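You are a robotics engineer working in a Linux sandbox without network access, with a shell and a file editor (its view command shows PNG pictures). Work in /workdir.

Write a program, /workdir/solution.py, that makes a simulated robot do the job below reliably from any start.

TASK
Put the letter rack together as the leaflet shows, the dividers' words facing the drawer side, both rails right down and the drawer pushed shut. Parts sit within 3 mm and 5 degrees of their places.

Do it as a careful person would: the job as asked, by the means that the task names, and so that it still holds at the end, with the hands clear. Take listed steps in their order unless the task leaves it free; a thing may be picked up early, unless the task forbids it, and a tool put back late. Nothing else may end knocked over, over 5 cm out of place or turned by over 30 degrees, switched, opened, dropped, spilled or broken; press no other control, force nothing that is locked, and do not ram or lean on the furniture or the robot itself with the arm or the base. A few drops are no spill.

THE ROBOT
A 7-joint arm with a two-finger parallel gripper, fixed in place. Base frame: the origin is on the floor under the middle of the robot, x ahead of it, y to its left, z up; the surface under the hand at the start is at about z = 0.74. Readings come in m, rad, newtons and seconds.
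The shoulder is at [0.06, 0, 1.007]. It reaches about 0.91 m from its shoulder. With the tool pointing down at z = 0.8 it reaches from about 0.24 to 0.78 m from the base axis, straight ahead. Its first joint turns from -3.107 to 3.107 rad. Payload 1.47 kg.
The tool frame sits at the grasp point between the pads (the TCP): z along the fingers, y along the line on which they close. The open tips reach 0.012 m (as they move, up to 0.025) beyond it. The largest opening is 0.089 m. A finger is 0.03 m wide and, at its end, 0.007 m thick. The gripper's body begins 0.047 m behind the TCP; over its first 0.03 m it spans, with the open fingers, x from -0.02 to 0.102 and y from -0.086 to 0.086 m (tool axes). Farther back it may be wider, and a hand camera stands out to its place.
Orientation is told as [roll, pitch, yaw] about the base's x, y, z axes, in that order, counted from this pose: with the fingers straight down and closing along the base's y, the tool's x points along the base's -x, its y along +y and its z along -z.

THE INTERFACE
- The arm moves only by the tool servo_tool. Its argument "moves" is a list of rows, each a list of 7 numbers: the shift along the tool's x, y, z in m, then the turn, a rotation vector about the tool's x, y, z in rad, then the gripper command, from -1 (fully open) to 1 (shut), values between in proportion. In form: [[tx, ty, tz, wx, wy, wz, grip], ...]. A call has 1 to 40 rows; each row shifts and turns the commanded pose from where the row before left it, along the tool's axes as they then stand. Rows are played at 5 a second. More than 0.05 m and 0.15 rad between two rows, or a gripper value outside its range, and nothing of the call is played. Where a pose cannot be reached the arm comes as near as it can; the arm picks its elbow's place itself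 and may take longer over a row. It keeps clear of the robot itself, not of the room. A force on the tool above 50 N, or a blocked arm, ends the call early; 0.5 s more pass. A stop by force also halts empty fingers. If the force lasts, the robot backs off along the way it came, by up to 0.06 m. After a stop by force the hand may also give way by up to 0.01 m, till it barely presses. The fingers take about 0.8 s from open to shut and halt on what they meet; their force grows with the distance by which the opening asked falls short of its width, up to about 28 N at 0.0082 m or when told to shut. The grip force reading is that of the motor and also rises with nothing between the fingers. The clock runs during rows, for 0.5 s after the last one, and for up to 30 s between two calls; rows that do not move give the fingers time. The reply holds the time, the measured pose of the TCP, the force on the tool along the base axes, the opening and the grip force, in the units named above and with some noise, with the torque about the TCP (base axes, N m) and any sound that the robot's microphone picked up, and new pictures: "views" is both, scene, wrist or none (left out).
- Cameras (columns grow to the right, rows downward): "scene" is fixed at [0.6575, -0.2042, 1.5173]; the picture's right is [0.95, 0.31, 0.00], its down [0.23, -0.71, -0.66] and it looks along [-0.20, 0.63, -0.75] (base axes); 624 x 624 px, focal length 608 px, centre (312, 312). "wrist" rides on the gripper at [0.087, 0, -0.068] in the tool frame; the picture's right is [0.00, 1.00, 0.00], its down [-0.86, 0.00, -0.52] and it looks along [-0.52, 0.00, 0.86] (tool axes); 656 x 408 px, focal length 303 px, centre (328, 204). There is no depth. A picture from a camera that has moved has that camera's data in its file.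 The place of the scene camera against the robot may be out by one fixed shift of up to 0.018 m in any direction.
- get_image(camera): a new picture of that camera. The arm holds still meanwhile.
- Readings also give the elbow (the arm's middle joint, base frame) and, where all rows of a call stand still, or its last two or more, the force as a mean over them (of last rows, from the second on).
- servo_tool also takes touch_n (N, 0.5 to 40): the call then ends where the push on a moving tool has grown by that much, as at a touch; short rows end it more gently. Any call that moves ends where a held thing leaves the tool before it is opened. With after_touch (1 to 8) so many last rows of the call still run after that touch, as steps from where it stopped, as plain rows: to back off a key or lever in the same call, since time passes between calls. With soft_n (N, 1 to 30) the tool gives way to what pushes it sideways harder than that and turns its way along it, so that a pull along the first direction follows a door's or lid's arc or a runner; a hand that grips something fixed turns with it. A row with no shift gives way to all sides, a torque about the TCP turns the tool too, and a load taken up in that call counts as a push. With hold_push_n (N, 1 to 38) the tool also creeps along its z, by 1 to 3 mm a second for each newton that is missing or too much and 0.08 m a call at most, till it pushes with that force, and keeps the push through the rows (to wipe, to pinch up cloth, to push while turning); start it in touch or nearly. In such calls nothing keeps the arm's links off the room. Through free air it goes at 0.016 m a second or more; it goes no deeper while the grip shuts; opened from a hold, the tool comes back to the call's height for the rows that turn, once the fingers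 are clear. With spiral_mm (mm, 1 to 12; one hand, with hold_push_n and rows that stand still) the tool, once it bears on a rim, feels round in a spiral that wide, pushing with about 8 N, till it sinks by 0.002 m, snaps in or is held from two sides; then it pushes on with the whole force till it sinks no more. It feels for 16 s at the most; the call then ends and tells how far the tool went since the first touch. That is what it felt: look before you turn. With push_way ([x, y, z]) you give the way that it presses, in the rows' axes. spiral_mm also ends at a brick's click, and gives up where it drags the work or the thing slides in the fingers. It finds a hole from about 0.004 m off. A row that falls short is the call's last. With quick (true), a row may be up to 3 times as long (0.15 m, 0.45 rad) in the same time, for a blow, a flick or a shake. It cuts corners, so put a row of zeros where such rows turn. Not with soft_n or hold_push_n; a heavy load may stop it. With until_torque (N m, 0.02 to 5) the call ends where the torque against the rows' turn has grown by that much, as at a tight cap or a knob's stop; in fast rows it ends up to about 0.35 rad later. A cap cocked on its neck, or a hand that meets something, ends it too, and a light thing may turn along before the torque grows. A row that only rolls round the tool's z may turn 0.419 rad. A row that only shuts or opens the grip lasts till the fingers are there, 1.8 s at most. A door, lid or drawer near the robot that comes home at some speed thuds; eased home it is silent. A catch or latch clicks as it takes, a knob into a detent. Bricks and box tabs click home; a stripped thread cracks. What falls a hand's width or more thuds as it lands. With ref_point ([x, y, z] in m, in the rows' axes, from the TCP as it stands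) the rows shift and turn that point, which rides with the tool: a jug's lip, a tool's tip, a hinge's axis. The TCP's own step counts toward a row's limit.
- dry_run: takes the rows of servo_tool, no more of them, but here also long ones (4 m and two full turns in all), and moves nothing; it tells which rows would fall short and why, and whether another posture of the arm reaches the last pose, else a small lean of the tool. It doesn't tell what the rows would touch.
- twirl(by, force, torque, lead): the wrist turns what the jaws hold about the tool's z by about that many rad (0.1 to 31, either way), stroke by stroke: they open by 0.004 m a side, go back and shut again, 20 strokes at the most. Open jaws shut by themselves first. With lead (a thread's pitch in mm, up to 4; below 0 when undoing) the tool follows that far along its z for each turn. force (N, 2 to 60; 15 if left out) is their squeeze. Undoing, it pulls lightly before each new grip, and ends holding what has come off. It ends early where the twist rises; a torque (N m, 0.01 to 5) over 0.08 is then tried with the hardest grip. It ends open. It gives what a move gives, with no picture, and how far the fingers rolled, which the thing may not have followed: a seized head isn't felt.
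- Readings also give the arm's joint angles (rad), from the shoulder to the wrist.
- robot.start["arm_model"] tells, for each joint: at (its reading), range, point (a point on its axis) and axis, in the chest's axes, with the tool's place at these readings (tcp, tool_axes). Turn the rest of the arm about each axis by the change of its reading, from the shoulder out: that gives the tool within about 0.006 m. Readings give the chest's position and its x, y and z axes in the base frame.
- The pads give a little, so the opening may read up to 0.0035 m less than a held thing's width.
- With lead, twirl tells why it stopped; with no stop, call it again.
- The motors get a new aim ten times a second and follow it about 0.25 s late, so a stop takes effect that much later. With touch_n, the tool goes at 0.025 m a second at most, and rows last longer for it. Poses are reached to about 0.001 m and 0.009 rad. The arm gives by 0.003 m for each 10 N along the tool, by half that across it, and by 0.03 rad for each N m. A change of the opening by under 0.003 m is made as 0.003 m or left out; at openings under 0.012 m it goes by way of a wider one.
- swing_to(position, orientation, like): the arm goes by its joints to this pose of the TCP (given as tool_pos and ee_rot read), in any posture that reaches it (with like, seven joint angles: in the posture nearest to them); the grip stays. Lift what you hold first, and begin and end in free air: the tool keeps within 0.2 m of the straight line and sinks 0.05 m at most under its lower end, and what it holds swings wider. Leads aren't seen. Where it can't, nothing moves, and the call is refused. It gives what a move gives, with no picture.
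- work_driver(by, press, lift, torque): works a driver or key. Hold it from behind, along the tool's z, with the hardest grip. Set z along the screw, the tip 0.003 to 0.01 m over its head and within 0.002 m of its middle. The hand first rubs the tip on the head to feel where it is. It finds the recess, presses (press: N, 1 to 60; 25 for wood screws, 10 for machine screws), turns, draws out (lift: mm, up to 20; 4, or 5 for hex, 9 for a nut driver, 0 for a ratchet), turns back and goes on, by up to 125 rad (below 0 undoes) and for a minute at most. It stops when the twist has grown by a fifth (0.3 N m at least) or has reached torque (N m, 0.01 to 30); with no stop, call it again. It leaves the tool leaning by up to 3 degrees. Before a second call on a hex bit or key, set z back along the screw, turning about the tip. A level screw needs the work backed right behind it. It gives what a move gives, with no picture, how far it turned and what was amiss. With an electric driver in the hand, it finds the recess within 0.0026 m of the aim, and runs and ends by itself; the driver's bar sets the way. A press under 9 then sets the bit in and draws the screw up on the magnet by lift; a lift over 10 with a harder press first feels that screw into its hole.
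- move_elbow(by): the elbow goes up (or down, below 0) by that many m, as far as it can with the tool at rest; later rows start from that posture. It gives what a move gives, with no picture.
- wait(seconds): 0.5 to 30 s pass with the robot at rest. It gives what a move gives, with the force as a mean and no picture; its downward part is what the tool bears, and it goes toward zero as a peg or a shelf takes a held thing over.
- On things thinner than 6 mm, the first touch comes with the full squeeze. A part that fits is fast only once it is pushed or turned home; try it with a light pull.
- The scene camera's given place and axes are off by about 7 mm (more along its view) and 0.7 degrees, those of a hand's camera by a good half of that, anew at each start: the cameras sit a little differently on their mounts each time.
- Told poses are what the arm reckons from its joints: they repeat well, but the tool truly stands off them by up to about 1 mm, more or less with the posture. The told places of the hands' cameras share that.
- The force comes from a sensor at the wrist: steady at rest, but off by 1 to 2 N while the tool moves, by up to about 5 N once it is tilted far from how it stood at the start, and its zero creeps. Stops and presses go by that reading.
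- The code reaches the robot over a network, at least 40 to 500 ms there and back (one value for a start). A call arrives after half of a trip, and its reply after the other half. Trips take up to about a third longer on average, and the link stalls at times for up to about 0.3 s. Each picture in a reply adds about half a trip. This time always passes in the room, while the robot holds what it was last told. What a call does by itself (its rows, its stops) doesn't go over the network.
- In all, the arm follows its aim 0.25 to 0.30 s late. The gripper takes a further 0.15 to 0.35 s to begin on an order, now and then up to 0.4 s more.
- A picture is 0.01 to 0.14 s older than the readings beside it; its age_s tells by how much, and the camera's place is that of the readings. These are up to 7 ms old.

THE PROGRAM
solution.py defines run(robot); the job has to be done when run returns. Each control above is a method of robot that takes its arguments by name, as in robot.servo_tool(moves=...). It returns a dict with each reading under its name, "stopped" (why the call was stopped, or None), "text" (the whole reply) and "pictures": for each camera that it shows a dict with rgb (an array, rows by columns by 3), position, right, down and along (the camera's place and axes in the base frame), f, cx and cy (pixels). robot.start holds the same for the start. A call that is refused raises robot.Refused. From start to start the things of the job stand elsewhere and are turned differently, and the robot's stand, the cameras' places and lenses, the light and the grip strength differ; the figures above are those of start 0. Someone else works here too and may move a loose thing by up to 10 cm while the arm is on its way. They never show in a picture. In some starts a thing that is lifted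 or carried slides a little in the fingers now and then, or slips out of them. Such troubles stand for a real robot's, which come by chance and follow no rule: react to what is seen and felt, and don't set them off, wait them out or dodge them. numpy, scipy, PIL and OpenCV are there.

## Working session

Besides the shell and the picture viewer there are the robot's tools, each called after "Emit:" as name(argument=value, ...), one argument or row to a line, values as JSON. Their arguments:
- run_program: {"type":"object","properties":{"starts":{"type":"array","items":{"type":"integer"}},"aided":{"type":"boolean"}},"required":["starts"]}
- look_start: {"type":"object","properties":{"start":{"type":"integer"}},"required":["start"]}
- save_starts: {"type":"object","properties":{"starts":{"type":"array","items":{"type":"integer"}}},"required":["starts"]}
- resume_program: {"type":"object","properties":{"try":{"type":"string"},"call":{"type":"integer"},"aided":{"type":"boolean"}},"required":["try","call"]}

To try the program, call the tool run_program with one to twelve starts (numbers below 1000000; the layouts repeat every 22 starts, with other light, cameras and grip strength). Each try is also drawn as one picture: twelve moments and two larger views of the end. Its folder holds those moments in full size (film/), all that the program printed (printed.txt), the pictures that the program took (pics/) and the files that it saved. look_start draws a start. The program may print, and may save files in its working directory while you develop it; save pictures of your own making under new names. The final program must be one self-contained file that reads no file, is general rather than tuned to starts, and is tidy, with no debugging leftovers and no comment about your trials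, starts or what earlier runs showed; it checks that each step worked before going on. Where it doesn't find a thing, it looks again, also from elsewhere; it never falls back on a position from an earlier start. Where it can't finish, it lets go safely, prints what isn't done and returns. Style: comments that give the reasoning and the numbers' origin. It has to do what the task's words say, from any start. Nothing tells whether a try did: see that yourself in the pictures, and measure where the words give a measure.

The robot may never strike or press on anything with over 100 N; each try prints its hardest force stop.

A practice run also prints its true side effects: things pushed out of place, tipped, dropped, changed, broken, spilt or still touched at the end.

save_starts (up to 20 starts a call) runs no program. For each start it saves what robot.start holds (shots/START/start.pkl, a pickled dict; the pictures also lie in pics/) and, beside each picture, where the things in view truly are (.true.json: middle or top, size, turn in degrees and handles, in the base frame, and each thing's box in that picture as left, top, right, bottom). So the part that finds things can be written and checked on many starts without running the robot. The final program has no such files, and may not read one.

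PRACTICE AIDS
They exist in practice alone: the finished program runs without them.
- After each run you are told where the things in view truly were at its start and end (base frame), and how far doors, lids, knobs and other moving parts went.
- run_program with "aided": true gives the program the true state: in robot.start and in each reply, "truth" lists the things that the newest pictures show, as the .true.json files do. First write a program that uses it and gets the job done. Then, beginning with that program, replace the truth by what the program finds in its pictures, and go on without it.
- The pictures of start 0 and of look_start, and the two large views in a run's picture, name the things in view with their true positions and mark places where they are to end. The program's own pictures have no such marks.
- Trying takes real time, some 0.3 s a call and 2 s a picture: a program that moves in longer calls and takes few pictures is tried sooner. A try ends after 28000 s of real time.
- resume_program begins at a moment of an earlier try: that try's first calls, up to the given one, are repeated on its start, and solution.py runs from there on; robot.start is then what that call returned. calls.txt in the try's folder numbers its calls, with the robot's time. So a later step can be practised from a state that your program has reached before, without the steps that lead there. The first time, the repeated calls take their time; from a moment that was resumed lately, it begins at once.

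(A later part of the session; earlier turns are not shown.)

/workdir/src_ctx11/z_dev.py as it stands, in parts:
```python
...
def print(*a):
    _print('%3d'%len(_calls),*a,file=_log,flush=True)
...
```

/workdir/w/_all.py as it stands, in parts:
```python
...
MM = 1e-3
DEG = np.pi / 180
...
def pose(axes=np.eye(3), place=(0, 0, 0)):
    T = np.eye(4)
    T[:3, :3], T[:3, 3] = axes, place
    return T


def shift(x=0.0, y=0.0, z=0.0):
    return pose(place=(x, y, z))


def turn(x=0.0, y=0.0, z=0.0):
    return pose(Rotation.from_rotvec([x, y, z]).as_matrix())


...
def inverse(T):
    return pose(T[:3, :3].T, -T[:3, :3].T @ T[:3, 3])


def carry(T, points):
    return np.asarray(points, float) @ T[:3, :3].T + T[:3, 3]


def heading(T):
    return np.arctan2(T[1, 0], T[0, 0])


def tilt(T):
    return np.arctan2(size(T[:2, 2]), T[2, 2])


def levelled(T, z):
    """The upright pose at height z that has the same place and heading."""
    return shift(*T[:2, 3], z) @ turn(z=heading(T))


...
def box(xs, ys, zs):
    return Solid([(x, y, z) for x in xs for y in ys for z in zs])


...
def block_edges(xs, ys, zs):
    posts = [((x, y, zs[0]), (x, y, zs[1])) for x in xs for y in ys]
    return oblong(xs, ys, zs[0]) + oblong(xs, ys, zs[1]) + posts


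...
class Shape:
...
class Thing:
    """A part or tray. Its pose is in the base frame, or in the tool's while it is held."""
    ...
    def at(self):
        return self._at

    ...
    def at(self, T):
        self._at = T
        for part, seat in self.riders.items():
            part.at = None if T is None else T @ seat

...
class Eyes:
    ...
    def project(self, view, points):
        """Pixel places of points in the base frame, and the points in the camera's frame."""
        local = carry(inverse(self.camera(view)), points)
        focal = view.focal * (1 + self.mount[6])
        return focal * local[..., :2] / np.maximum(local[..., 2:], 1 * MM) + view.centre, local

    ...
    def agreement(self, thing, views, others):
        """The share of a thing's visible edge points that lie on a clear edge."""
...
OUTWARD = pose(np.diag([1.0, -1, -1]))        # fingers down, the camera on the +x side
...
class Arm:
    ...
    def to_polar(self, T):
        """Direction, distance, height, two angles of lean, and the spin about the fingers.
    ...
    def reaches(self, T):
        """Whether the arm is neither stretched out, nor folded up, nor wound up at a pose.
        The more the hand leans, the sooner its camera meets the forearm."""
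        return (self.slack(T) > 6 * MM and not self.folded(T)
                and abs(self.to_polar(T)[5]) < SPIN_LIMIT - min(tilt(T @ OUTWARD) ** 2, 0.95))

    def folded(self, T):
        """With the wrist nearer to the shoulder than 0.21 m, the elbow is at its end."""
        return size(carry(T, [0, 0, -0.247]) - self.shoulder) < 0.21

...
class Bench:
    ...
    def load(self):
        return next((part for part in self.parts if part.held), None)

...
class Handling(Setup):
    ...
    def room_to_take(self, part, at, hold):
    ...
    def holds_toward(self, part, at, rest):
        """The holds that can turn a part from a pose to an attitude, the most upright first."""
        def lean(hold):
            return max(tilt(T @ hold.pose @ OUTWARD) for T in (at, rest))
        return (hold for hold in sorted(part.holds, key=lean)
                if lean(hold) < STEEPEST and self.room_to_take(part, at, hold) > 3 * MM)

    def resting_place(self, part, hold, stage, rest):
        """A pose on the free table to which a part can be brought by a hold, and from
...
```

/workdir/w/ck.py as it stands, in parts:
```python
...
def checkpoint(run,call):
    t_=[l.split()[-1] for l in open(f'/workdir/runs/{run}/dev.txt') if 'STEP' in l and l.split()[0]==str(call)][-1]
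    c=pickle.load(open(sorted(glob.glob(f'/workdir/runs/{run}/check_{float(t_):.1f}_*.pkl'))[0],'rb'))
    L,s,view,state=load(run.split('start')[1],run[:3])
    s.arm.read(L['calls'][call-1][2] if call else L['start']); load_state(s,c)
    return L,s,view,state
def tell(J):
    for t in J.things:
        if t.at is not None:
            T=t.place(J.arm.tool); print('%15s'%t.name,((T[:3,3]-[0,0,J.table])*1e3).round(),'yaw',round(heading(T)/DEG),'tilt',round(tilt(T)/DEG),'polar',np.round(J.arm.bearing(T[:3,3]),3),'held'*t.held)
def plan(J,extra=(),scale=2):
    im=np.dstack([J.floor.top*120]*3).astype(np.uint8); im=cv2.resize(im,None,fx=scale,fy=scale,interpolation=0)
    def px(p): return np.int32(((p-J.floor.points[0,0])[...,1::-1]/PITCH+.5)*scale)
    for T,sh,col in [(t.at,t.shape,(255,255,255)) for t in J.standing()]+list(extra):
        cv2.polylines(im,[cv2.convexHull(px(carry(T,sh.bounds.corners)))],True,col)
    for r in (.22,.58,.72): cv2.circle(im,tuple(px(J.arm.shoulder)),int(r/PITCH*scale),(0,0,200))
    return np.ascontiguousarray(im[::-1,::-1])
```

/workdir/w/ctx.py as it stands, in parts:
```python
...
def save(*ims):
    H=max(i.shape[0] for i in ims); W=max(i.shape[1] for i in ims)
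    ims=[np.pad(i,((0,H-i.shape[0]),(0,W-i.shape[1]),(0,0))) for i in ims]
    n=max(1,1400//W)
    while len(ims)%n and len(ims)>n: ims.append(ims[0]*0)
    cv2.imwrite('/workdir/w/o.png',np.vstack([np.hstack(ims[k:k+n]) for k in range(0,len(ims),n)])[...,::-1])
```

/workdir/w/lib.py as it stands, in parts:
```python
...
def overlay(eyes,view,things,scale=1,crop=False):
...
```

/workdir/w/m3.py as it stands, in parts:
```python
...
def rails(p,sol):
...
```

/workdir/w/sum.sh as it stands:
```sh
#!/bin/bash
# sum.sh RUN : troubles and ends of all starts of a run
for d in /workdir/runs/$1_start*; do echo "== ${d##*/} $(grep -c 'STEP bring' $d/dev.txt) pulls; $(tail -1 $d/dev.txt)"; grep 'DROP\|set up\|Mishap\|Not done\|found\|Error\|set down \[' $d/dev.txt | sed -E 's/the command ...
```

Emit:
run_program(
  starts=[22,23,24,25,26,27,28,29],
)

```text
start 22: the program ran to its end; ended at 673 s after 293 calls; force stops 0; side effects: none; picture: runs/046_start22/film.png
truly, at the start (base frame, m): letter rack base middle [0.561, 0.433, 0.761], turned -20.0 degrees; red divider middle [0.319, 0.574, 0.784], turned -48.0 degrees; yellow divider middle [0.278, 0.537, 0.794], turned -48.0 degrees; green divider middle [0.401, 0.647, 0.804], turned -48.0 degrees; blue divider middle [0.36, 0.61, 0.814], turned -48.0 degrees; notched rail middle [0.665, 0.264, 0.766], turned 42.0 degrees; notched rail middle [0.698, 0.227, 0.766], turned 42.0 degrees; pen cup middle [0.811, 0.227, 0.783], turned -48.0 degrees; stamp drawer middle [0.719, 0.145, 0.759], turned -48.0 degrees; divider tray middle [0.349, 0.6, 0.749], turned -48.0 degrees
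truly, at the end (base frame, m): letter rack base middle [0.561, 0.433, 0.761], turned -20.0 degrees; red divider middle [0.319, 0.574, 0.784], turned -48.0 degrees; yellow divider middle [0.278, 0.537, 0.794], turned -48.0 degrees; green divider middle [0.401, 0.647, 0.804], turned -48.0 degrees; blue divider middle [0.36, 0.61, 0.814], turned -48.0 degrees; notched rail middle [0.449, 0.246, 0.76], turned 40.0 degrees; notched rail middle [0.498, 0.12, 0.76], turned 20.0 degrees; stamp drawer middle [0.718, 0.145, 0.759], turned -49.0 degrees; divider tray middle [0.349, 0.6, 0.749], turned -48.0 degrees

start 23: the program ran to its end; ended at 984 s after 302 calls; force stops 0; side effects: none; picture: runs/046_start23/film.png
truly, at the start (base frame, m): letter rack base middle [0.683, 0.002, 0.761], turned -141.0 degrees; red divider middle [0.618, 0.302, 0.784], turned -106.0 degrees; yellow divider middle [0.565, 0.317, 0.794], turned -106.0 degrees; green divider middle [0.724, 0.272, 0.804], turned -106.0 degrees; blue divider middle [0.671, 0.287, 0.814], turned -106.0 degrees; notched rail middle [0.676, -0.21, 0.766], turned 1.0 degrees; notched rail middle [0.677, -0.26, 0.766], turned 1.0 degrees; pen cup middle [0.763, -0.334, 0.783], turned -89.0 degrees; stamp drawer middle [0.639, -0.336, 0.759], turned -89.0 degrees; divider tray middle [0.656, 0.291, 0.749], turned -106.0 degrees
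truly, at the end (base frame, m): letter rack base middle [0.683, 0.002, 0.761], turned -141.0 degrees; red divider middle [0.618, 0.302, 0.784], turned -106.0 degrees; yellow divider middle [0.565, 0.317, 0.794], turned -106.0 degrees; green divider middle [0.724, 0.272, 0.804], turned -106.0 degrees; blue divider middle [0.671, 0.287, 0.814], turned -106.0 degrees; notched rail middle [0.575, -0.233, 0.766], turned 20.0 degrees; notched rail middle [0.576, -0.257, 0.757], turned 20.0 degrees; pen cup middle [0.699, -0.323, 0.783], turned -69.0 degrees; stamp drawer middle [0.583, -0.365, 0.759], turned -70.0 degrees; fittings tray middle [0.613, -0.295, 0.749], turned -70.0 degrees

start 24: the program ran to its end; ended at 994 s after 438 calls; force stops 0; side effects: none; picture: runs/046_start24/film.png
truly, at the start (base frame, m): letter rack base middle [0.536, 0.372, 0.761], turned 56.0 degrees; red divider middle [0.364, 0.519, 0.784], turned -49.0 degrees; yellow divider middle [0.323, 0.483, 0.794], turned -49.0 degrees; green divider middle [0.448, 0.591, 0.804], turned -49.0 degrees; blue divider middle [0.406, 0.555, 0.814], turned -49.0 degrees; notched rail middle [0.716, 0.232, 0.766], turned 31.0 degrees; notched rail middle [0.742, 0.19, 0.766], turned 31.0 degrees; pen cup middle [0.853, 0.169, 0.783], turned -59.0 degrees; stamp drawer middle [0.747, 0.105, 0.759], turned -59.0 degrees
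truly, at the end (base frame, m): letter rack base middle [0.536, 0.372, 0.761], turned 56.0 degrees; red divider middle [0.364, 0.519, 0.784], turned -49.0 degrees; yellow divider middle [0.323, 0.483, 0.794], turned -49.0 degrees; green divider middle [0.448, 0.591, 0.804], turned -49.0 degrees; blue divider middle [0.406, 0.555, 0.814], turned -49.0 degrees; notched rail middle [0.492, 0.12, 0.76], turned -100.0 degrees; notched rail middle [0.592, -0.03, 0.76], turned 100.0 degrees; pen cup middle [0.853, 0.169, 0.783], turned -59.0 degrees; stamp drawer middle [0.747, 0.105, 0.759], turned -59.0 degrees; divider tray middle [0.395, 0.545, 0.749], turned -49.0 degrees

start 25: the program ran to its end; ended at 420 s after 171 calls; force stops 0; side effects: none; picture: runs/046_start25/film.png
truly, at the start (base frame, m): letter rack base middle [0.528, 0.364, 0.761], turned -140.0 degrees; red divider middle [0.317, 0.56, 0.784], turned -27.0 degrees; yellow divider middle [0.293, 0.511, 0.794], turned -27.0 degrees; green divider middle [0.366, 0.659, 0.804], turned -27.0 degrees; blue divider middle [0.342, 0.61, 0.814], turned -27.0 degrees; notched rail middle [0.664, 0.274, 0.766], turned 45.0 degrees; notched rail middle [0.7, 0.239, 0.766], turned 45.0 degrees; pen cup middle [0.813, 0.245, 0.783], turned -45.0 degrees; stamp drawer middle [0.724, 0.158, 0.759], turned -45.0 degrees; divider tray middle [0.335, 0.596, 0.749], turned -27.0 degrees
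truly, at the end (base frame, m): letter rack base middle [0.528, 0.364, 0.761], turned -140.0 degrees; red divider middle [0.317, 0.56, 0.784], turned -27.0 degrees; yellow divider middle [0.293, 0.511, 0.794], turned -27.0 degrees; green divider middle [0.366, 0.659, 0.804], turned -27.0 degrees; blue divider middle [0.342, 0.61, 0.814], turned -27.0 degrees; notched rail middle [0.501, 0.112, 0.76], turned 20.0 degrees; notched rail middle [0.6, 0.012, 0.76], turned 20.0 degrees; pen cup middle [0.813, 0.245, 0.783], turned -45.0 degrees; stamp drawer middle [0.724, 0.158, 0.759], turned -45.0 degrees; divider tray middle [0.335, 0.596, 0.749], turned -27.0 degrees

start 26: the program ran to its end; ended at 2448 s after 1073 calls; force stops 0; side effects: none; picture: runs/046_start26/film.png
truly, at the start (base frame, m): letter rack base middle [0.486, 0.375, 0.761], turned -48.0 degrees; red divider middle [0.31, 0.559, 0.784], turned -46.0 degrees; yellow divider middle [0.27, 0.522, 0.794], turned -46.0 degrees; green divider middle [0.39, 0.635, 0.804], turned -46.0 degrees; blue divider middle [0.35, 0.597, 0.814], turned -46.0 degrees; notched rail middle [0.673, 0.254, 0.766], turned 37.0 degrees; notched rail middle [0.702, 0.214, 0.766], turned 37.0 degrees; pen cup middle [0.815, 0.204, 0.783], turned -53.0 degrees; stamp drawer middle [0.716, 0.13, 0.759], turned -53.0 degrees; divider tray middle [0.339, 0.587, 0.749], turned -46.0 degrees
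truly, at the end (base frame, m): letter rack base middle [0.486, 0.375, 0.761], turned -48.0 degrees; red divider middle [0.31, 0.559, 0.784], turned -46.0 degrees; yellow divider middle [0.27, 0.522, 0.794], turned -46.0 degrees; green divider middle [0.39, 0.635, 0.804], turned -46.0 degrees; blue divider middle [0.35, 0.597, 0.814], turned -46.0 degrees; notched rail middle [0.447, 0.114, 0.76], turned 20.0 degrees; notched rail middle [0.397, 0.216, 0.76], turned -140.0 degrees; pen cup middle [0.776, 0.185, 0.783], turned -60.0 degrees; stamp drawer middle [0.68, 0.1, 0.759], turned -48.0 degrees; divider tray middle [0.339, 0.587, 0.749], turned -46.0 degrees; fittings tray middle [0.684, 0.178, 0.749], turned -49.0 degrees

start 27: the program ran to its end; ended at 605 s after 260 calls; force stops 0; side effects: none; picture: runs/046_start27/film.png
truly, at the start (base frame, m): letter rack base middle [0.473, 0.474, 0.761], turned -73.0 degrees; red divider middle [0.248, 0.636, 0.784], turned -41.0 degrees; yellow divider middle [0.212, 0.595, 0.794], turned -41.0 degrees; green divider middle [0.321, 0.719, 0.804], turned -41.0 degrees; blue divider middle [0.285, 0.677, 0.814], turned -41.0 degrees; notched rail middle [0.652, 0.337, 0.766], turned 32.0 degrees; notched rail middle [0.679, 0.295, 0.766], turned 32.0 degrees; pen cup middle [0.791, 0.277, 0.783], turned -58.0 degrees; stamp drawer middle [0.686, 0.211, 0.759], turned -58.0 degrees; divider tray middle [0.275, 0.666, 0.749], turned -41.0 degrees
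truly, at the end (base frame, m): letter rack base middle [0.473, 0.474, 0.761], turned -73.0 degrees; red divider middle [0.248, 0.636, 0.784], turned -41.0 degrees; yellow divider middle [0.212, 0.595, 0.794], turned -41.0 degrees; green divider middle [0.321, 0.719, 0.804], turned -41.0 degrees; blue divider middle [0.285, 0.677, 0.814], turned -41.0 degrees; notched rail middle [0.459, 0.19, 0.76], turned 20.0 degrees; notched rail middle [0.558, 0.042, 0.76], turned 20.0 degrees; pen cup middle [0.791, 0.276, 0.783], turned -58.0 degrees; stamp drawer middle [0.686, 0.21, 0.759], turned -58.0 degrees; divider tray middle [0.275, 0.666, 0.749], turned -41.0 degrees

start 28: the program ran to its end; ended at 693 s after 206 calls; force stops 0; side effects: none; picture: runs/046_start28/film.png
truly, at the start (base frame, m): letter rack base middle [0.479, 0.394, 0.761], turned -123.0 degrees; red divider middle [0.298, 0.574, 0.784], turned -60.0 degrees; yellow divider middle [0.251, 0.547, 0.794], turned -60.0 degrees; green divider middle [0.393, 0.63, 0.804], turned -60.0 degrees; blue divider middle [0.346, 0.602, 0.814], turned -60.0 degrees; notched rail middle [0.677, 0.281, 0.766], turned 31.0 degrees; notched rail middle [0.703, 0.238, 0.766], turned 31.0 degrees; pen cup middle [0.814, 0.217, 0.783], turned -59.0 degrees; stamp drawer middle [0.708, 0.153, 0.759], turned -59.0 degrees; divider tray middle [0.333, 0.595, 0.749], turned -60.0 degrees
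truly, at the end (base frame, m): letter rack base middle [0.479, 0.394, 0.761], turned -123.0 degrees; red divider middle [0.298, 0.574, 0.784], turned -60.0 degrees; yellow divider middle [0.251, 0.547, 0.794], turned -60.0 degrees; green divider middle [0.393, 0.63, 0.804], turned -60.0 degrees; blue divider middle [0.346, 0.602, 0.814], turned -60.0 degrees; notched rail middle [0.677, 0.28, 0.766], turned 31.0 degrees; notched rail middle [0.704, 0.201, 0.749], turned 29.0 degrees; pen cup middle [0.815, 0.217, 0.783], turned -59.0 degrees; stamp drawer middle [0.709, 0.149, 0.759], turned -58.0 degrees; divider tray middle [0.333, 0.595, 0.749], turned -60.0 degrees

start 29: the program ran to its end; ended at 376 s after 161 calls; force stops 0; side effects: none; picture: runs/046_start29/film.png
truly, at the start (base frame, m): letter rack base middle [0.595, 0.402, 0.761], turned 133.0 degrees; red divider middle [0.35, 0.534, 0.784], turned -42.0 degrees; yellow divider middle [0.313, 0.493, 0.794], turned -42.0 degrees; green divider middle [0.424, 0.616, 0.804], turned -42.0 degrees; blue divider middle [0.387, 0.575, 0.814], turned -42.0 degrees; notched rail middle [0.71, 0.219, 0.766], turned 47.0 degrees; notched rail middle [0.746, 0.185, 0.766], turned 47.0 degrees; pen cup middle [0.859, 0.196, 0.783], turned -43.0 degrees; stamp drawer middle [0.774, 0.105, 0.759], turned -43.0 degrees; divider tray middle [0.377, 0.564, 0.749], turned -42.0 degrees
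truly, at the end (base frame, m): letter rack base middle [0.595, 0.402, 0.761], turned 133.0 degrees; red divider middle [0.35, 0.534, 0.784], turned -42.0 degrees; yellow divider middle [0.313, 0.493, 0.794], turned -42.0 degrees; green divider middle [0.424, 0.616, 0.804], turned -42.0 degrees; blue divider middle [0.387, 0.575, 0.814], turned -42.0 degrees; notched rail middle [0.504, 0.205, 0.76], turned 40.0 degrees; notched rail middle [0.579, 0.033, 0.76], turned 20.0 degrees; pen cup middle [0.859, 0.195, 0.783], turned -43.0 degrees; stamp drawer middle [0.774, 0.105, 0.759], turned -43.0 degrees; divider tray middle [0.377, 0.564, 0.749], turned -42.0 degrees
```

```bash
cd /workdir; w/sum.sh 046
```

```text
== 046_start22 0 pulls; 293 real 585 cpu 83 sim 672 FINISHED
 33 DROP first rail
 46 found first rail  6.29 0.17
 66 Mishap: the fingers met something at the first rail
 80 found first rail  6.26 0.23
100 Mishap: the fingers met something at the first rail
114 found first rail  5.94 0.32
136 DROP recovered first rail
141 set down [-0.19 0.26 1.44 -0.11 0.19 0.03] [-0.1 -0.34 0.47]
172 DROP second rail
185 found second rail  23.86 102.60
196 set up: stage 1 width 40 [ 6.28 24.99 20. ] [ 0.44 0.65 0.78 0.03 -0.80 0.33]
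213 set down [ 1.29 0.22 0.51 -0.16 -0.23 0.11] [ 0.1 -0.18 0.71]
227 set up: stage 0 width 6 [18.33 -0. 38.50] [ 0.64 0.48 0.82 -0.65 0.34 1.08]
243 set down [-1.34 0.06 1.99 0. -0.13 0.19] [-0.07 -0.16 0.54]
271 DROP recovered second rail
276 set down [-1.31 -0.01 0.88 0.11 0.05 0.19] [0.34 0.1 0.32]
== 046_start23 0 pulls; 302 real 1532 cpu 794 sim 984 unfinished
 33 DROP first rail
 46 found first rail  8.68 64.25
 64 Mishap: the hand could not get at the first rail
 77 found first rail  8.24 62.85
 98 found second rail  6.33 5.70
108 found drawer  5.55 1.01
118 found pen cup  7.54 0.17
128 found fittings tray  0.24 0.07
135 Mishap: the hand could not get at the first rail
148 found first rail  8.61 64.08
...
302 Not done: not seen in place: blue divider, green divider, yellow divider, red divider, first rail, second rail, draw
== 046_start24 0 pulls; 438 real 866 cpu 109 sim 994 FINISHED
 33 DROP first rail
 46 found first rail  20.80 88.00
 57 set up: stage 0 width 6 [ 0. 0. 49.67] [ 0.34 0.69 0.79 -0.00 -0.00 0.19]
 73 set down [ 0.42 -0.46 1.69 0. -0.00 0.08] [-0.62 -0.01 1.05]
 90 set up: stage 1 width 40 [ -6.28 -24.99 20. ] [ 0.29 0.68 0.78 0.22 -0.75 0.31]
107 set down [-1.48 0.03 0.25 -0.18 -0.02 0.01] [-0.15 -0.14 0.51]
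131 found first rail  6.16 96.84
138 Mishap: the hand could not get at the first rail
151 found first rail  2.56 87.84
162 set up: stage 1 width 40 [-1.41 25.67 20. ] [ 0.07 0.54 0.76 -0.5 0.34 -2.12 ]
179 set down [-1.39 0.60 0.23 0.24 0.03 -0.08] [-0.09 -0.08 0.52]
203 found first rail  2.85 89.17
203 set up: stage 1 width 40 [-6.28 24.99 20. ] [-0.16 0.56 0.76 -0.69 -0.36 -1.07 ]
220 set down [-1.51 0.10 0.43 -0.07 0.05 -0.11] [-0.01 0.06 0.57]
234 set up: stage 0 width 6 [17.66 0. 49.50] [-0.07 0.50 0.79 0.30 -0.67 0.40]
251 set down [-0.65 0.31 1.08 0.03 -0.15 0.06] [-0.31 -0.5 0.38]
280 DROP recovered first rail
285 set down [ 0.88 0.11 1.94 0. -0.10 0.15] [0.15 0.33 0.94]
316 DROP second rail
329 found second rail  2.80 88.93
340 set up: stage 1 width 40 [ 6.28 -24.99 20. ] [ 0.16 0.50 0.76 0.18 -0.74 0.25]
357 set down [ 1.67 -1.14 0.04 -0.00 -0.04 -0.08] [-0.33 -0.12 0.25]
371 set up: stage 0 width 6 [18.33 -0. 38.50] [ 0.22 0.44 0.82 0.73 -0.06 -1.61]
387 set down [-0.35 -0.04 2.56 -0.19 -0.02 -0.27] [ 0.05 -0.04 -0.04]
416 DROP recovered second rail
421 set down [-0.09 -0.42 1.94 0.11 -0.03 -0.21 ] [-0.64 -1.06 1.79]
== 046_start25 0 pulls; 171 real 382 cpu 60 sim 420 FINISHED
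 29 found blue divider  7.65 0.05
 43 DROP first rail
 56 found first rail  18.54 0.52
 78 DROP recovered first rail
 83 set down [ 0.66 0.33 7.35 -0.17 0.03 0.08] [-0.24 -0.07 0.69]
114 DROP second rail
127 found second rail  13.31 6.00
149 DROP recovered second rail
154 set down [-0.40 0.76 5.93 0.22 0.08 0.20] [ 0. -0.09 1.17]
== 046_start26 0 pulls; 1073 real 2414 cpu 519 sim 2448 FINISHED
 33 DROP first rail
 46 found first rail  24.87 113.77
 64 Mishap: the hand could not get at the first rail
 77 found first rail  25.35 114.71
 95 Mishap: the hand could not get at the first rail
108 found first rail  20.52 93.67
130 found drawer  5.70 0.85
140 found pen cup  6.56 0.26
150 found fittings tray  0.38 0.04
150 set up: stage 1 width 40 [ 6.28 -24.99 20. ] [ 0.25 0.59 0.78 0.53 -0.36 0.86]
167 set down [ 0.55 0.05 -0.33 -0.15 -0.08 -0.15] [-0.43 -0.42 0.55]
181 set up: stage 0 width 6 [15.85 0. 40.9 ] [ 0.52 0.38 0.84 0.63 -0.52 0.84]
186 Mishap: the first rail is not where it was
199 found first rail  2.99 88.76
210 set up: stage 1 width 40 [ -1.41 -25.67 20. ] [ 0.71 0.34 0.76 0.44 0.41 -0.87]
223 Mishap: stopped (stopped in row 8: the held thing left the tool; 
236 found first rail  3.28 89.71
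247 set up: stage 1 width 40 [ -1.41 -25.67 20. ] [0.68 0.36 0.76 0.49 0.35 2.12]
264 set down [-1.17 0.11 0.23 0.35 -0.24 0.16] [-0.33 0.04 0.68]
278 set up: stage 1 width 6 [-64.65 0. 22.86] [ 0.56 0.39 0.87 0.01 -0.03 0.13 ]
293 set down [-1.25 -0.20 1.27 0.03 -0.22 0.17] [-0.49 -0.23 0.61]
310 set up: stage 1 width 6 [-64.65 0. 22.86] [ 0.56 0.39 0.87 -0.00 -0.03 0.12]
325 set down [-1.63 -0.38 -0.59 0.19 0.09 -0.11] [ 0.18 -0.12 0.6 ]
342 set up: stage 1 width 6 [-64.65 0. 22.86] [ 0.56 0.39 0.87 -0.00 -0.02 0.13]
357 set down [-1.60 -0.18 0.72 -0.14 -0.17 -0.22] [-0.19 -0.09 0.9 ]
374 set up: stage 1 width 6 [-64.65 0. 22.86] [ 0.56 0.39 0.87 0.00 -0.04 0.13]
389 set down [-1.42 0.17 0.66 0.20 0.12 0. ] [-0.36 -0.03 0.83]
406 set up: stage 1 width 6 [-64.65 0. 22.86] [ 0.56 0.39 0.87 0.00 -0.04 0.12]
421 set down [-1.54 -0.37 0.86 -0.03 -0.32 -0.22] [-0.5 0.03 0.78]
448 found first rail  67.97 90.07
448 set up: stage 1 width 6 [64.65 0. 22.86] [ 0.56 0.39 0.87 -0.00 -0.03 0.13]
463 set down [ 1.22 0.47 0.74 0.08 0.01 -0.11] [-0.56 0.1 0.49]
480 set up: stage 1 width 6 [64.65 0. 22.86] [ 0.56 0.39 0.87 0.00 -0.04 0.13]
495 set down [ 1.37 1.16 0.67 0.20 0.15 -0.22] [-0.29 -0.1 0.46]
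522 found first rail  68.27 90.09
522 set up: stage 1 width 6 [64.65 0. 22.86] [ 0.56 0.39 0.87 0. -0.03 0.13]
537 set down [ 1.50 0.02 0.17 0.20 -0.03 -0.17] [-0.59 -0.04 0.79]
554 set up: stage 1 width 6 [64.65 0. 22.86] [ 0.56 0.39 0.87 0.00 -0.03 0.13]
569 set down [ 1.65 -0.04 0.13 -0.04 0.16 0.28] [0.01 0.25 0.78]
586 set up: stage 1 width 6 [64.65 0. 22.86] [ 0.56 0.39 0.87 0.01 -0.03 0.14]
601 set down [ 1.89 -0.67 0.68 -0.20 -0.07 0. ] [-0.01 -0.06 0.65]
618 set up: stage 1 width 6 [64.65 0. 22.86] [ 0.56 0.39 0.87 -0.00 -0.03 0.13 ]
633 set down [ 1.58 0.10 0.29 -0.08 0.15 -0.11] [-0.15 -0.21 0.56]
660 found first rail  68.10 90.10
660 set up: stage 1 width 6 [-64.65 0. 22.86] [ 0.57 0.39 0.87 -0.02 -0.04 0.12 ]
675 set down [-19.8 -1.08 -0.70 -0.20 0.15 -0.17] [-0.07 -0.33 0.28]
692 set up: stage 1 width 6 [-64.65 0. 22.86] [ 0.56 0.39 0.87 0.00 -0.03 0.12]
707 set down [-1.50 -0.28 -0.03 -0.02 0.14 -0. ] [-0.11 0. 0.99]
724 set up: stage 1 width 6 [-64.65 0. 22.86] [ 0.56 0.39 0.87 0.00 -0.02 0.14 ]
739 set down [-1.31 -0.04 0.21 0.09 -0.01 0.11] [ 0.48 -0.1 0.84]
756 set up: stage 1 width 6 [-64.65 0. 22.86] [ 0.56 0.39 0.87 -0.01 -0.02 0.13 ]
771 set down [-1.78 -0.70 -0.29 -0.20 0.09 -0.11] [-0.51 -0.23 2.43]
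788 set up: stage 1 width 6 [-64.65 0. 22.86] [ 0.56 0.39 0.87 0.00 -0.04 0.13]
803 set down [-1.32 -0.49 -0.25 0.08 0.25 -0.11] [-0.04 0.19 0.35]
820 set up: stage 1 width 6 [-64.65 0. 22.86] [ 0.56 0.39 0.86 0.01 -0.03 0.13]
835 set down [-6.46 0.02 -0.23 -0.01 0.02 0.22] [-0.27 -0.12 0.9 ]
862 found first rail  68.01 90.07
862 set up: stage 1 width 6 [64.65 0. 22.86] [ 0.56 0.39 0.87 -0.00 -0.03 0.13]
877 set down [ 1.69 0.19 0.08 0.02 -0.09 0.11] [ 0.25 -0.04 0.76]
894 set up: stage 1 width 6 [64.65 0. 22.86] [ 0.56 0.39 0.87 0.00 -0.03 0.13]
906 Mishap: stopped (stopped in row 3: the held thing left the tool; 
918 found first rail  2.14 1.98
939 found first rail  0.37 0.11
950 DROP recovered first rail
955 set down [ 1.53 1.09 1.30 0.28 -0.04 0.08] [-0.05 -0.06 0.21]
982 found first rail  1.04 0.59
996 DROP second rail
1009 found second rail  18.85 0.75
1030 found first rail  0.79 0.94
1041 DROP recovered second rail
1046 set down [-0.77 -0.55 1.97 -0.28 0.02 0.08] [-0.12 -0.04 0.34]
1073 found first rail  0.94 0.95
== 046_start27 0 pulls; 260 real 530 cpu 52 sim 604 FINISHED
 33 DROP first rail
 46 found first rail  19.67 70.95
 57 set up: stage 0 width 6 [-36. 0. 57.67] [ 0.52 0.64 0.80 -0.10 -0.00 0.04 ]
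 73 set down [-0.21 -0.10 0.70 0. -0.05 0.08] [-0.63 0.1 1.19]
 90 set up: stage 1 width 40 [ 6.28 24.99 20. ] [ 0.47 0.67 0.78 0.11 -0.81 -0.09]
107 set down [ 0.64 -0.04 0.59 -0.25 0.06 -0.19 ] [-0.14 -0.25 0.6 ]
121 set up: stage 0 width 6 [18.33 -0. 38.50] [ 0.16 0.51 0.82 -0.57 0.45 0.87]
137 set down [-0.03 1. 0.79 0.15 -0.03 0.03] [-0.46 -0.26 0.82]
165 DROP recovered first rail
170 set down [ 0.42 -0.75 0.80 -0.28 0.02 -0.08] [0.13 0.03 0.24]
202 DROP second rail
215 found second rail  0.74 1.09
238 DROP recovered second rail
243 set down [ 0.20 -0.84 0.77 -0.11 -0.08 -0.08] [-0.13 0.02 0.29]
== 046_start28 0 pulls; 206 real 933 cpu 400 sim 693 unfinished
 33 DROP first rail
 46 found first rail  5.71 82.28
 64 Mishap: the hand could not get at the first rail
 77 found first rail  7.06 83.20
 88 Mishap: the hand could not get at the first rail
100 found first rail  6.41 82.80
...
206 Not done: not seen in place: blue divider, green divider, yellow divider, red divider, first rail, second rail, draw
== 046_start29 0 pulls; 161 real 353 cpu 44 sim 376 FINISHED
 33 DROP first rail
 46 found first rail  5.73 0.54
 68 DROP recovered first rail
 73 set down [ 0.86 0.68 1.49 -0.28 -0.02 -0.19] [-0.29 0.03 0.07]
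104 DROP second rail
117 found second rail  13.37 5.95
139 DROP recovered second rail
144 set down [ 0.35 0.34 1.71 0.11 0.03 -0.08] [-0.32 -0.01 0.68]
```

```bash
cd /workdir/w; cat > t52.py <<'E'
from ck import *
ims=[]
for run in ('046_start23','046_start28','046_start26'):
    L,J,view,state=checkpoint(run,46)
    print(run); tell(J)
    cs=[c for c in range(35,47) if L['calls'][c-1][2].get('pictures')]
    for c in cs[-3:]:
        v=view(c); p=J.eyes.project(v,J.trays[1].at[:3,3]+[0,0,.01])[0].astype(int)
        x0,y0=np.clip(p-[115,115],0,[656-230,408-230]); ims.append(cv2.resize(np.uint8(v.raw)[y0:y0+230,x0:x0+230],None,fx=2,fy=2,interpolation=cv2.INTER_CUBIC))
save(*ims)
E
python t52.py; cd ..; grep -h "push\|STEP fetch\|Mishap" runs/046_start23/dev.txt runs/046_start28/dev.txt | cut -c1-170
```

```text
046_start23
           base [683.   2.   0.] yaw -141 tilt 0 polar [0.003 0.623] 
   blue divider [671. 288.   8.] yaw -106 tilt 0 polar [0.44  0.675] 
  green divider [724. 273.   8.] yaw 74 tilt 0 polar [0.39  0.718] 
 yellow divider [565. 317.   8.] yaw 74 tilt 0 polar [0.561 0.596] 
    red divider [618. 302.   8.] yaw 74 tilt 0 polar [0.497 0.634] 
     first rail [ 675. -250.    9.] yaw 1 tilt 64 polar [-0.386  0.664] 
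    second rail [ 677. -211.    6.] yaw 1 tilt 1 polar [-0.33   0.652] 
         drawer [ 640. -337.    6.] yaw -89 tilt 0 polar [-0.526  0.671] 
        pen cup [ 764. -334.    6.] yaw -25 tilt 0 polar [-0.443  0.779] 
   divider tray [656. 292.   0.] yaw -106 tilt 0 polar [0.455 0.663] 
  fittings tray [ 693. -280.   -0.] yaw 91 tilt 0 polar [-0.417  0.692] 
046_start28
           base [480. 395.   0.] yaw -123 tilt 0 polar [0.754 0.577] 
   blue divider [346. 603.   8.] yaw -60 tilt 0 polar [1.128 0.668] 
  green divider [394. 631.   8.] yaw 120 tilt 0 polar [1.085 0.714] 
 yellow divider [251. 547.   8.] yaw 120 tilt 0 polar [1.235 0.58 ] 
    red divider [298. 575.   8.] yaw 120 tilt 0 polar [1.178 0.623] 
     first rail [719. 232.   6.] yaw 29 tilt 82 polar [0.339 0.698] 
    second rail [678. 280.   6.] yaw 31 tilt 1 polar [0.426 0.679] 
         drawer [710. 153.   6.] yaw -59 tilt 0 polar [0.231 0.668] 
        pen cup [815. 218.   6.] yaw 16 tilt 0 polar [0.281 0.786] 
   divider tray [332. 595.   0.] yaw -60 tilt 0 polar [1.142 0.655] 
  fittings tray [722. 226.   0.] yaw 121 tilt 0 polar [0.33 0.7 ] 
046_start26
           base [486. 375.   0.] yaw -48 tilt 0 polar [0.722 0.568] 
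   blue divider [350. 598.   8.] yaw -46 tilt 0 polar [1.119 0.665] 
  green divider [390. 636.   8.] yaw 134 tilt 0 polar [1.092 0.717] 
 yellow divider [274. 518.   7.] yaw 134 tilt 0 polar [1.179 0.561] 
    red divider [310. 560.   8.] yaw 134 tilt 0 polar [1.151 0.613] 
     first rail [699. 208.  25.] yaw -143 tilt 114 polar [0.316 0.672] 
    second rail [673. 254.   7.] yaw 36 tilt 1 polar [0.393 0.664] 
         drawer [716. 131.   6.] yaw -54 tilt 0 polar [0.196 0.669] 
        pen cup [815. 205.   6.] yaw 15 tilt 0 polar [0.265 0.782] 
   divider tray [340. 586.   0.] yaw -46 tilt 0 polar [1.126 0.65 ] 
  fittings tray [726. 207.   0.] yaw 127 tilt 0 polar [0.302 0.698] 
 19 STEP fetch first rail t 41.7
 33 Mishap: the held thing left the tool
 57 STEP fetch first rail t 142.2
 57   push out [-100.    0.    0.] 11.499999999999954 [-0.334  0.736  0.779  0.403 -0.195  2.013]
 64   pushed [-99.687  -0.49   -3.485] None [2.15 0.22 2.3 ]
 64 Mishap: the hand could not get at the first rail
128 STEP fetch first rail t 361.1
128   push out [37.588 13.681  0.   ] 11.499999999999954 [-0.615  0.513  0.789  0.61  -0.384 -1.974]
135   pushed [25.607  8.928 -4.213] stopped in row 7: the force on the tool changed by as much as was asked; the commanded pose now lies on the row's line, as far along a
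135 Mishap: the hand could not get at the first rail
159 STEP fetch first rail t 472.7
159   push out [13.681 37.588  0.   ] 5.499999999999949 [-0.573  0.578  0.783  0.609 -0.386 -1.977]
168   pushed [13.73  37.553  2.687] None [-0.11 -0.02 -0.19]
168 Mishap: the hand could not get at the first rail
192 STEP fetch first rail t 588.1
192   push out [13.681 37.588  0.   ] 5.499999999999949 [-0.573  0.578  0.783  0.609 -0.386 -1.977]
201   pushed [15.227 38.306  1.887] None [ 0.03 -0.53 -0.06]
201 Mishap: the hand could not get at the first rail
225 STEP fetch first rail t 691.8
225   push out [13.681 37.588  0.   ] 5.499999999999949 [-0.573  0.578  0.783  0.609 -0.386 -1.977]
234   pushed [15.247 37.658  2.087] None [-0.35 -0.44  0.06]
234 Mishap: the hand could not get at the first rail
258 STEP fetch first rail t 803.4
258   push out [13.681 37.588  0.   ] 5.499999999999949 [-0.574  0.578  0.783  0.609 -0.386 -1.977]
267   pushed [14.424 38.286  2.387] None [-0.07  0.18 -0.1 ]
267 Mishap: the hand could not get at the first rail
291 STEP fetch first rail t 920.0
291   push out [ 6.946 39.392  0.   ] 11.499999999999954 [-0.545  0.597  0.777  0.198  0.202 -1.992]
299   pushed [ 5.288 22.671 -2.609] stopped in row 7: the force on the tool changed by as much as was asked; the commanded pose now lies on the row's line, as far along a
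299 Mishap: the hand could not get at the first rail
 19 STEP fetch first rail t 41.4
 33 Mishap: the held thing left the tool
 57 STEP fetch first rail t 144.3
 57   push out [-147.224  -85.       0.   ] 11.499999999999954 [ 0.342  0.774  0.779 -0.204 -0.599 -0.006]
 64   pushed [-25.167 -13.271  -3.993] stopped in row 8: the force on the tool changed by as much as was asked; the commanded pose now lies on the row's line, as far alon
 64 Mishap: the hand could not get at the first rail
 88 STEP fetch first rail t 232.1
 88 Mishap: the hand could not get at the first rail
111 STEP fetch first rail t 318.0
111 Mishap: the hand could not get at the first rail
134 STEP fetch first rail t 403.7
134 Mishap: the hand could not get at the first rail
157 STEP fetch first rail t 488.6
157 Mishap: the hand could not get at the first rail
180 STEP fetch first rail t 573.7
180 Mishap: the hand could not get at the first rail
203 STEP fetch first rail t 659.1
203 Mishap: the hand could not get at the first rail
```

View /workdir/w/o.png

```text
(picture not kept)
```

```bash
cd /workdir/w; cat > t53.py <<'E'
from ck import *
import json
# the parts' places in the tray's frame, over logged runs
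for run in sorted(glob.glob('/workdir/runs/0[34][80]_start*'))[:24]:
    f=sorted(glob.glob(run+'/check_*'),key=lambda f:float(f.split('check_')[1].split('_')[0]))[3]
    c=pickle.load(open(f,'rb')); at={k:v[0] for k,v in c['at'].items()}
    T=at['fittings tray']
    if T is None or any(at[k] is None for k in at): continue
    if T[:2,1]@(T[:2,3]-[.06,0])<0: T=T@turn(z=np.pi)
    print(run[-3:],[(carry(inverse(T),at[k][:3,3])[:2]*1e3).round().tolist() for k in('first rail','second rail','drawer','pen cup')],round((heading(T)+np.pi/2-np.arctan2(T[1,3],T[0,3]-.06))/DEG)%360)
E
python t53.py
cat > t54.py <<'E'
from ck import *
L,J,view,state=checkpoint('046_start26',278)
tell(J); p=J.rails[0]
for stage,rest in p.rests[:1]:
    hs=list(J.holds_toward(p,p.at,rest)); print(stage,len(hs))
    for h in hs[:12]: print(h.pose[:3,3]/MM,tilt(rest@h.pose@OUTWARD)/DEG,J.arm.to_polar(p.at@h.pose),J.resting_place(p,h,stage,rest) is not None)
    for h in sorted(p.holds,key=lambda h:max(tilt(T@h.pose@OUTWARD) for T in (p.at,rest)))[:30]:
        pick=shift(z=3*MM)@p.at@h.pose
        print(h.pose[:3,3]/MM,round(tilt(rest@h.pose@OUTWARD)/DEG),J.arm.to_polar(pick),J.arm.reaches(pick),J.arm.folded(pick@shift(z=-.06)),round(J.room_to_take(p,p.at,h)/MM,1))
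save(plan(J))
E
python t54.py
```

```text
107 [[-219.0, -0.0], [-89.0, -39.0], [55.0, -49.0], [56.0, 75.0]] 28
112 [[-69.0, -10.0], [-19.0, -10.0], [60.0, -49.0], [56.0, 76.0]] 17
114 [[-70.0, -10.0], [-20.0, -10.0], [56.0, -48.0], [54.0, 76.0]] 19
115 [[-69.0, -15.0], [-20.0, -15.0], [56.0, -54.0], [56.0, 70.0]] 8
116 [[-70.0, -10.0], [-20.0, -10.0], [55.0, -49.0], [55.0, 76.0]] 12
117 [[-19.0, -10.0], [-69.0, -10.0], [56.0, -49.0], [55.0, 75.0]] 33
118 [[-19.0, -10.0], [-69.0, -10.0], [56.0, -49.0], [55.0, 75.0]] 23
119 [[-19.0, -15.0], [-69.0, -15.0], [55.0, -54.0], [57.0, 71.0]] 32
120 [[-19.0, -10.0], [-69.0, -10.0], [56.0, -49.0], [55.0, 75.0]] 41
121 [[-19.0, -10.0], [-70.0, -10.0], [56.0, -49.0], [55.0, 76.0]] 21
122 [[-20.0, -10.0], [-70.0, -10.0], [56.0, -49.0], [56.0, 75.0]] 11
123 [[-19.0, -9.0], [-70.0, -10.0], [55.0, -49.0], [56.0, 76.0]] 38
124 [[-20.0, -15.0], [-70.0, -15.0], [55.0, -54.0], [55.0, 70.0]] 19
125 [[-19.0, -10.0], [-68.0, -10.0], [56.0, -49.0], [56.0, 75.0]] 33
126 [[-68.0, -11.0], [-19.0, -11.0], [55.0, -50.0], [57.0, 75.0]] 16
127 [[-19.0, -15.0], [-69.0, -15.0], [56.0, -54.0], [57.0, 71.0]] 30
128 [[-19.0, -9.0], [-69.0, -9.0], [55.0, -49.0], [56.0, 76.0]] 20
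129 [[-20.0, -11.0], [-70.0, -11.0], [55.0, -49.0], [55.0, 75.0]] 28
130 [[-19.0, -10.0], [-69.0, -10.0], [55.0, -49.0], [56.0, 75.0]] 32
131 [[-69.0, -10.0], [-19.0, -10.0], [55.0, -49.0], [55.0, 75.0]] 22
132 [[-19.0, -10.0], [-69.0, -10.0], [56.0, -49.0], [55.0, 75.0]] 23
133 [[-22.0, -11.0], [-72.0, -11.0], [54.0, -49.0], [53.0, 76.0]] 25
134 [[-20.0, -15.0], [-70.0, -15.0], [56.0, -54.0], [55.0, 70.0]] 17
           base [487. 375.   0.] yaw -48 tilt 0 polar [0.722 0.568] 
   blue divider [350. 598.   9.] yaw -46 tilt 0 polar [1.119 0.665] 
  green divider [390. 636.   9.] yaw 134 tilt 0 polar [1.092 0.716] 
 yellow divider [276. 517.   9.] yaw 133 tilt 0 polar [1.175 0.56 ] 
    red divider [310. 560.   9.] yaw 134 tilt 0 polar [1.151 0.614] 
     first rail [412. 226.  68.] yaw 147 tilt 90 polar [0.571 0.419] 
    second rail [651. 240.   7.] yaw 41 tilt 1 polar [0.386 0.638] 
         drawer [682. 100.   6.] yaw -47 tilt 0 polar [0.159 0.629] 
        pen cup [777. 186.   7.] yaw 15 tilt 0 polar [0.253 0.74 ] 
   divider tray [340. 586.   0.] yaw -46 tilt 0 polar [1.126 0.65 ] 
  fittings tray [684. 178.   1.] yaw 131 tilt 0 polar [0.278 0.649] 
0 8
[-20.454   0.     35.796] 56.0 [ 0.559  0.383  0.827  0.083 -0.586  0.132] False
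[-60.454   0.     35.796] 56.0 [ 0.558  0.383  0.867  0.084 -0.586  0.132] False
[-56.454   0.     46.796] 56.0 [ 0.555  0.372  0.863  0.086 -0.585  0.136] False
[-77.454   0.     37.796] 56.0 [ 0.558  0.381  0.884  0.084 -0.586  0.133] False
[-22.175   0.     32.815] 64.0 [ 0.56   0.386  0.829  0.065 -0.447  0.131] False
[-62.175   0.     32.815] 64.0 [ 0.559  0.386  0.869  0.065 -0.447  0.132] False
[-58.175   0.     43.815] 64.0 [ 0.556  0.375  0.865  0.067 -0.447  0.136] False
[-79.175   0.     34.815] 64.0 [ 0.559  0.384  0.886  0.065 -0.447  0.133] False
[-18.335   0.     38.509] 48 [ 0.558  0.381  0.828  0.102 -0.724  0.132] True True -1000.0
[-18.335   0.     38.509] 48 [ 0.558  0.381  0.828  0.102 -0.724 -3.009] False True -1000.0
[21.665  0.    38.509] 48 [ 0.559  0.38   0.788  0.102 -0.724  0.132] True True -1000.0
[21.665  0.    38.509] 48 [ 0.559  0.38   0.788  0.102 -0.724 -3.01 ] False True -1000.0
[-58.335   0.     38.509] 48 [ 0.558  0.381  0.868  0.103 -0.724  0.133] True True -1000.0
[-58.335   0.     38.509] 48 [ 0.558  0.381  0.868  0.103 -0.724 -3.009] False True -1000.0
[17.665  0.    49.509] 48 [ 0.555  0.37   0.792  0.105 -0.724  0.136] False True -1000.0
[17.665  0.    49.509] 48 [ 0.555  0.37   0.792  0.105 -0.724 -3.006] False True -1000.0
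[-54.335   0.     49.509] 48 [ 0.554  0.37   0.864  0.106 -0.724  0.137] True True -1000.0
[-54.335   0.     49.509] 48 [ 0.554  0.37   0.864  0.106 -0.724 -3.005] False True -1000.0
[38.665  0.    40.509] 48 [ 0.558  0.378  0.771  0.102 -0.724  0.132] True True -1000.0
[38.665  0.    40.509] 48 [ 0.558  0.378  0.771  0.102 -0.724 -3.009] False True -1000.0
[-75.335   0.     40.509] 48 [ 0.557  0.379  0.885  0.103 -0.724  0.134] True True -1000.0
[-75.335   0.     40.509] 48 [ 0.557  0.379  0.885  0.103 -0.724 -3.008] False True -1000.0
[-15.859   0.     40.9  ] 40 [ 0.557  0.378  0.826  0.121 -0.862  0.133] False True -1000.0
[-15.859   0.     40.9  ] 40 [ 0.557  0.378  0.826  0.121 -0.862 -3.009] False True -1000.0
[24.141  0.    40.9  ] 40 [ 0.558  0.378  0.786  0.121 -0.863  0.132] False True -1000.0
[24.141  0.    40.9  ] 40 [ 0.558  0.378  0.786  0.121 -0.863 -3.009] False True -1000.0
[-55.859   0.     40.9  ] 40 [ 0.557  0.378  0.866  0.122 -0.862  0.133] False True -1000.0
[-55.859   0.     40.9  ] 40 [ 0.557  0.378  0.866  0.122 -0.862 -3.008] False True -1000.0
[20.141  0.    51.9  ] 40 [ 0.554  0.367  0.79   0.124 -0.862  0.136] False True -1000.0
[20.141  0.    51.9  ] 40 [ 0.554  0.367  0.79   0.124 -0.862 -3.005] False True -1000.0
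[-51.859   0.     51.9  ] 40 [ 0.553  0.367  0.862  0.125 -0.862  0.137] False True -1000.0
[-51.859   0.     51.9  ] 40 [ 0.553  0.367  0.862  0.125 -0.862 -3.004] False True -1000.0
[41.141  0.    42.9  ] 40 [ 0.557  0.376  0.769  0.121 -0.862  0.133] False True -1000.0
[41.141  0.    42.9  ] 40 [ 0.557  0.376  0.769  0.121 -0.862 -3.009] False True -1000.0
[-72.859   0.     42.9  ] 40 [ 0.556  0.376  0.883  0.123 -0.862  0.134] False True -1000.0
[-72.859   0.     42.9  ] 40 [ 0.556  0.376  0.883  0.123 -0.862 -3.007] False True -1000.0
[-20.454   0.     35.796] 56 [ 0.559  0.383  0.83   0.083 -0.586  0.132] True False 5.0
[-20.454   0.     35.796] 56 [ 0.559  0.383  0.83   0.083 -0.586 -3.01 ] False False -1000.0
```

```bash
cd /workdir/w; cat > t55.py <<'E'
from ck import *
L,J,view,state=checkpoint('046_start23',19)
cs=[c for c in range(20,31) if L['calls'][c-1][2].get('pictures')]
print(cs)
state(cs[-1],0,'after')
import sys
x0,x1,y0,y1,h=map(float,sys.argv[1:])
ims=[]
edges=[e for xs in((x0,x1),(-x1,-x0)) for ys in((y0,y1),(-y1,-y0)) for e in block_edges(xs,ys,(0,h))]
sh=Shape(edges,[box(xs,ys,(0,h)) for xs in((x0,x1),(-x1,-x0)) for ys in((y0,y1),(-y1,-y0))],spacing=1)
ts=[]
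for r in J.rails:
    t=Thing('h',sh); t.at=levelled(r.at,J.table+.006); ts.append(t)
for c in cs:
    v=view(c); im=overlay(J.eyes,v,ts,3,True); ims.append(im)
    print(J.eyes.agreement(ts[0],[v],ts+J.things))
cv2.imwrite('o.png',np.vstack([np.pad(i,((0,0),(0,max(j.shape[1] for j in ims)-i.shape[1]),(0,0))) for i in ims])[...,::-1])
E
python t55.py 53 67 4 9 12
```

```text
[24, 27]
0.5093167701863354
0.7563291139240507
```

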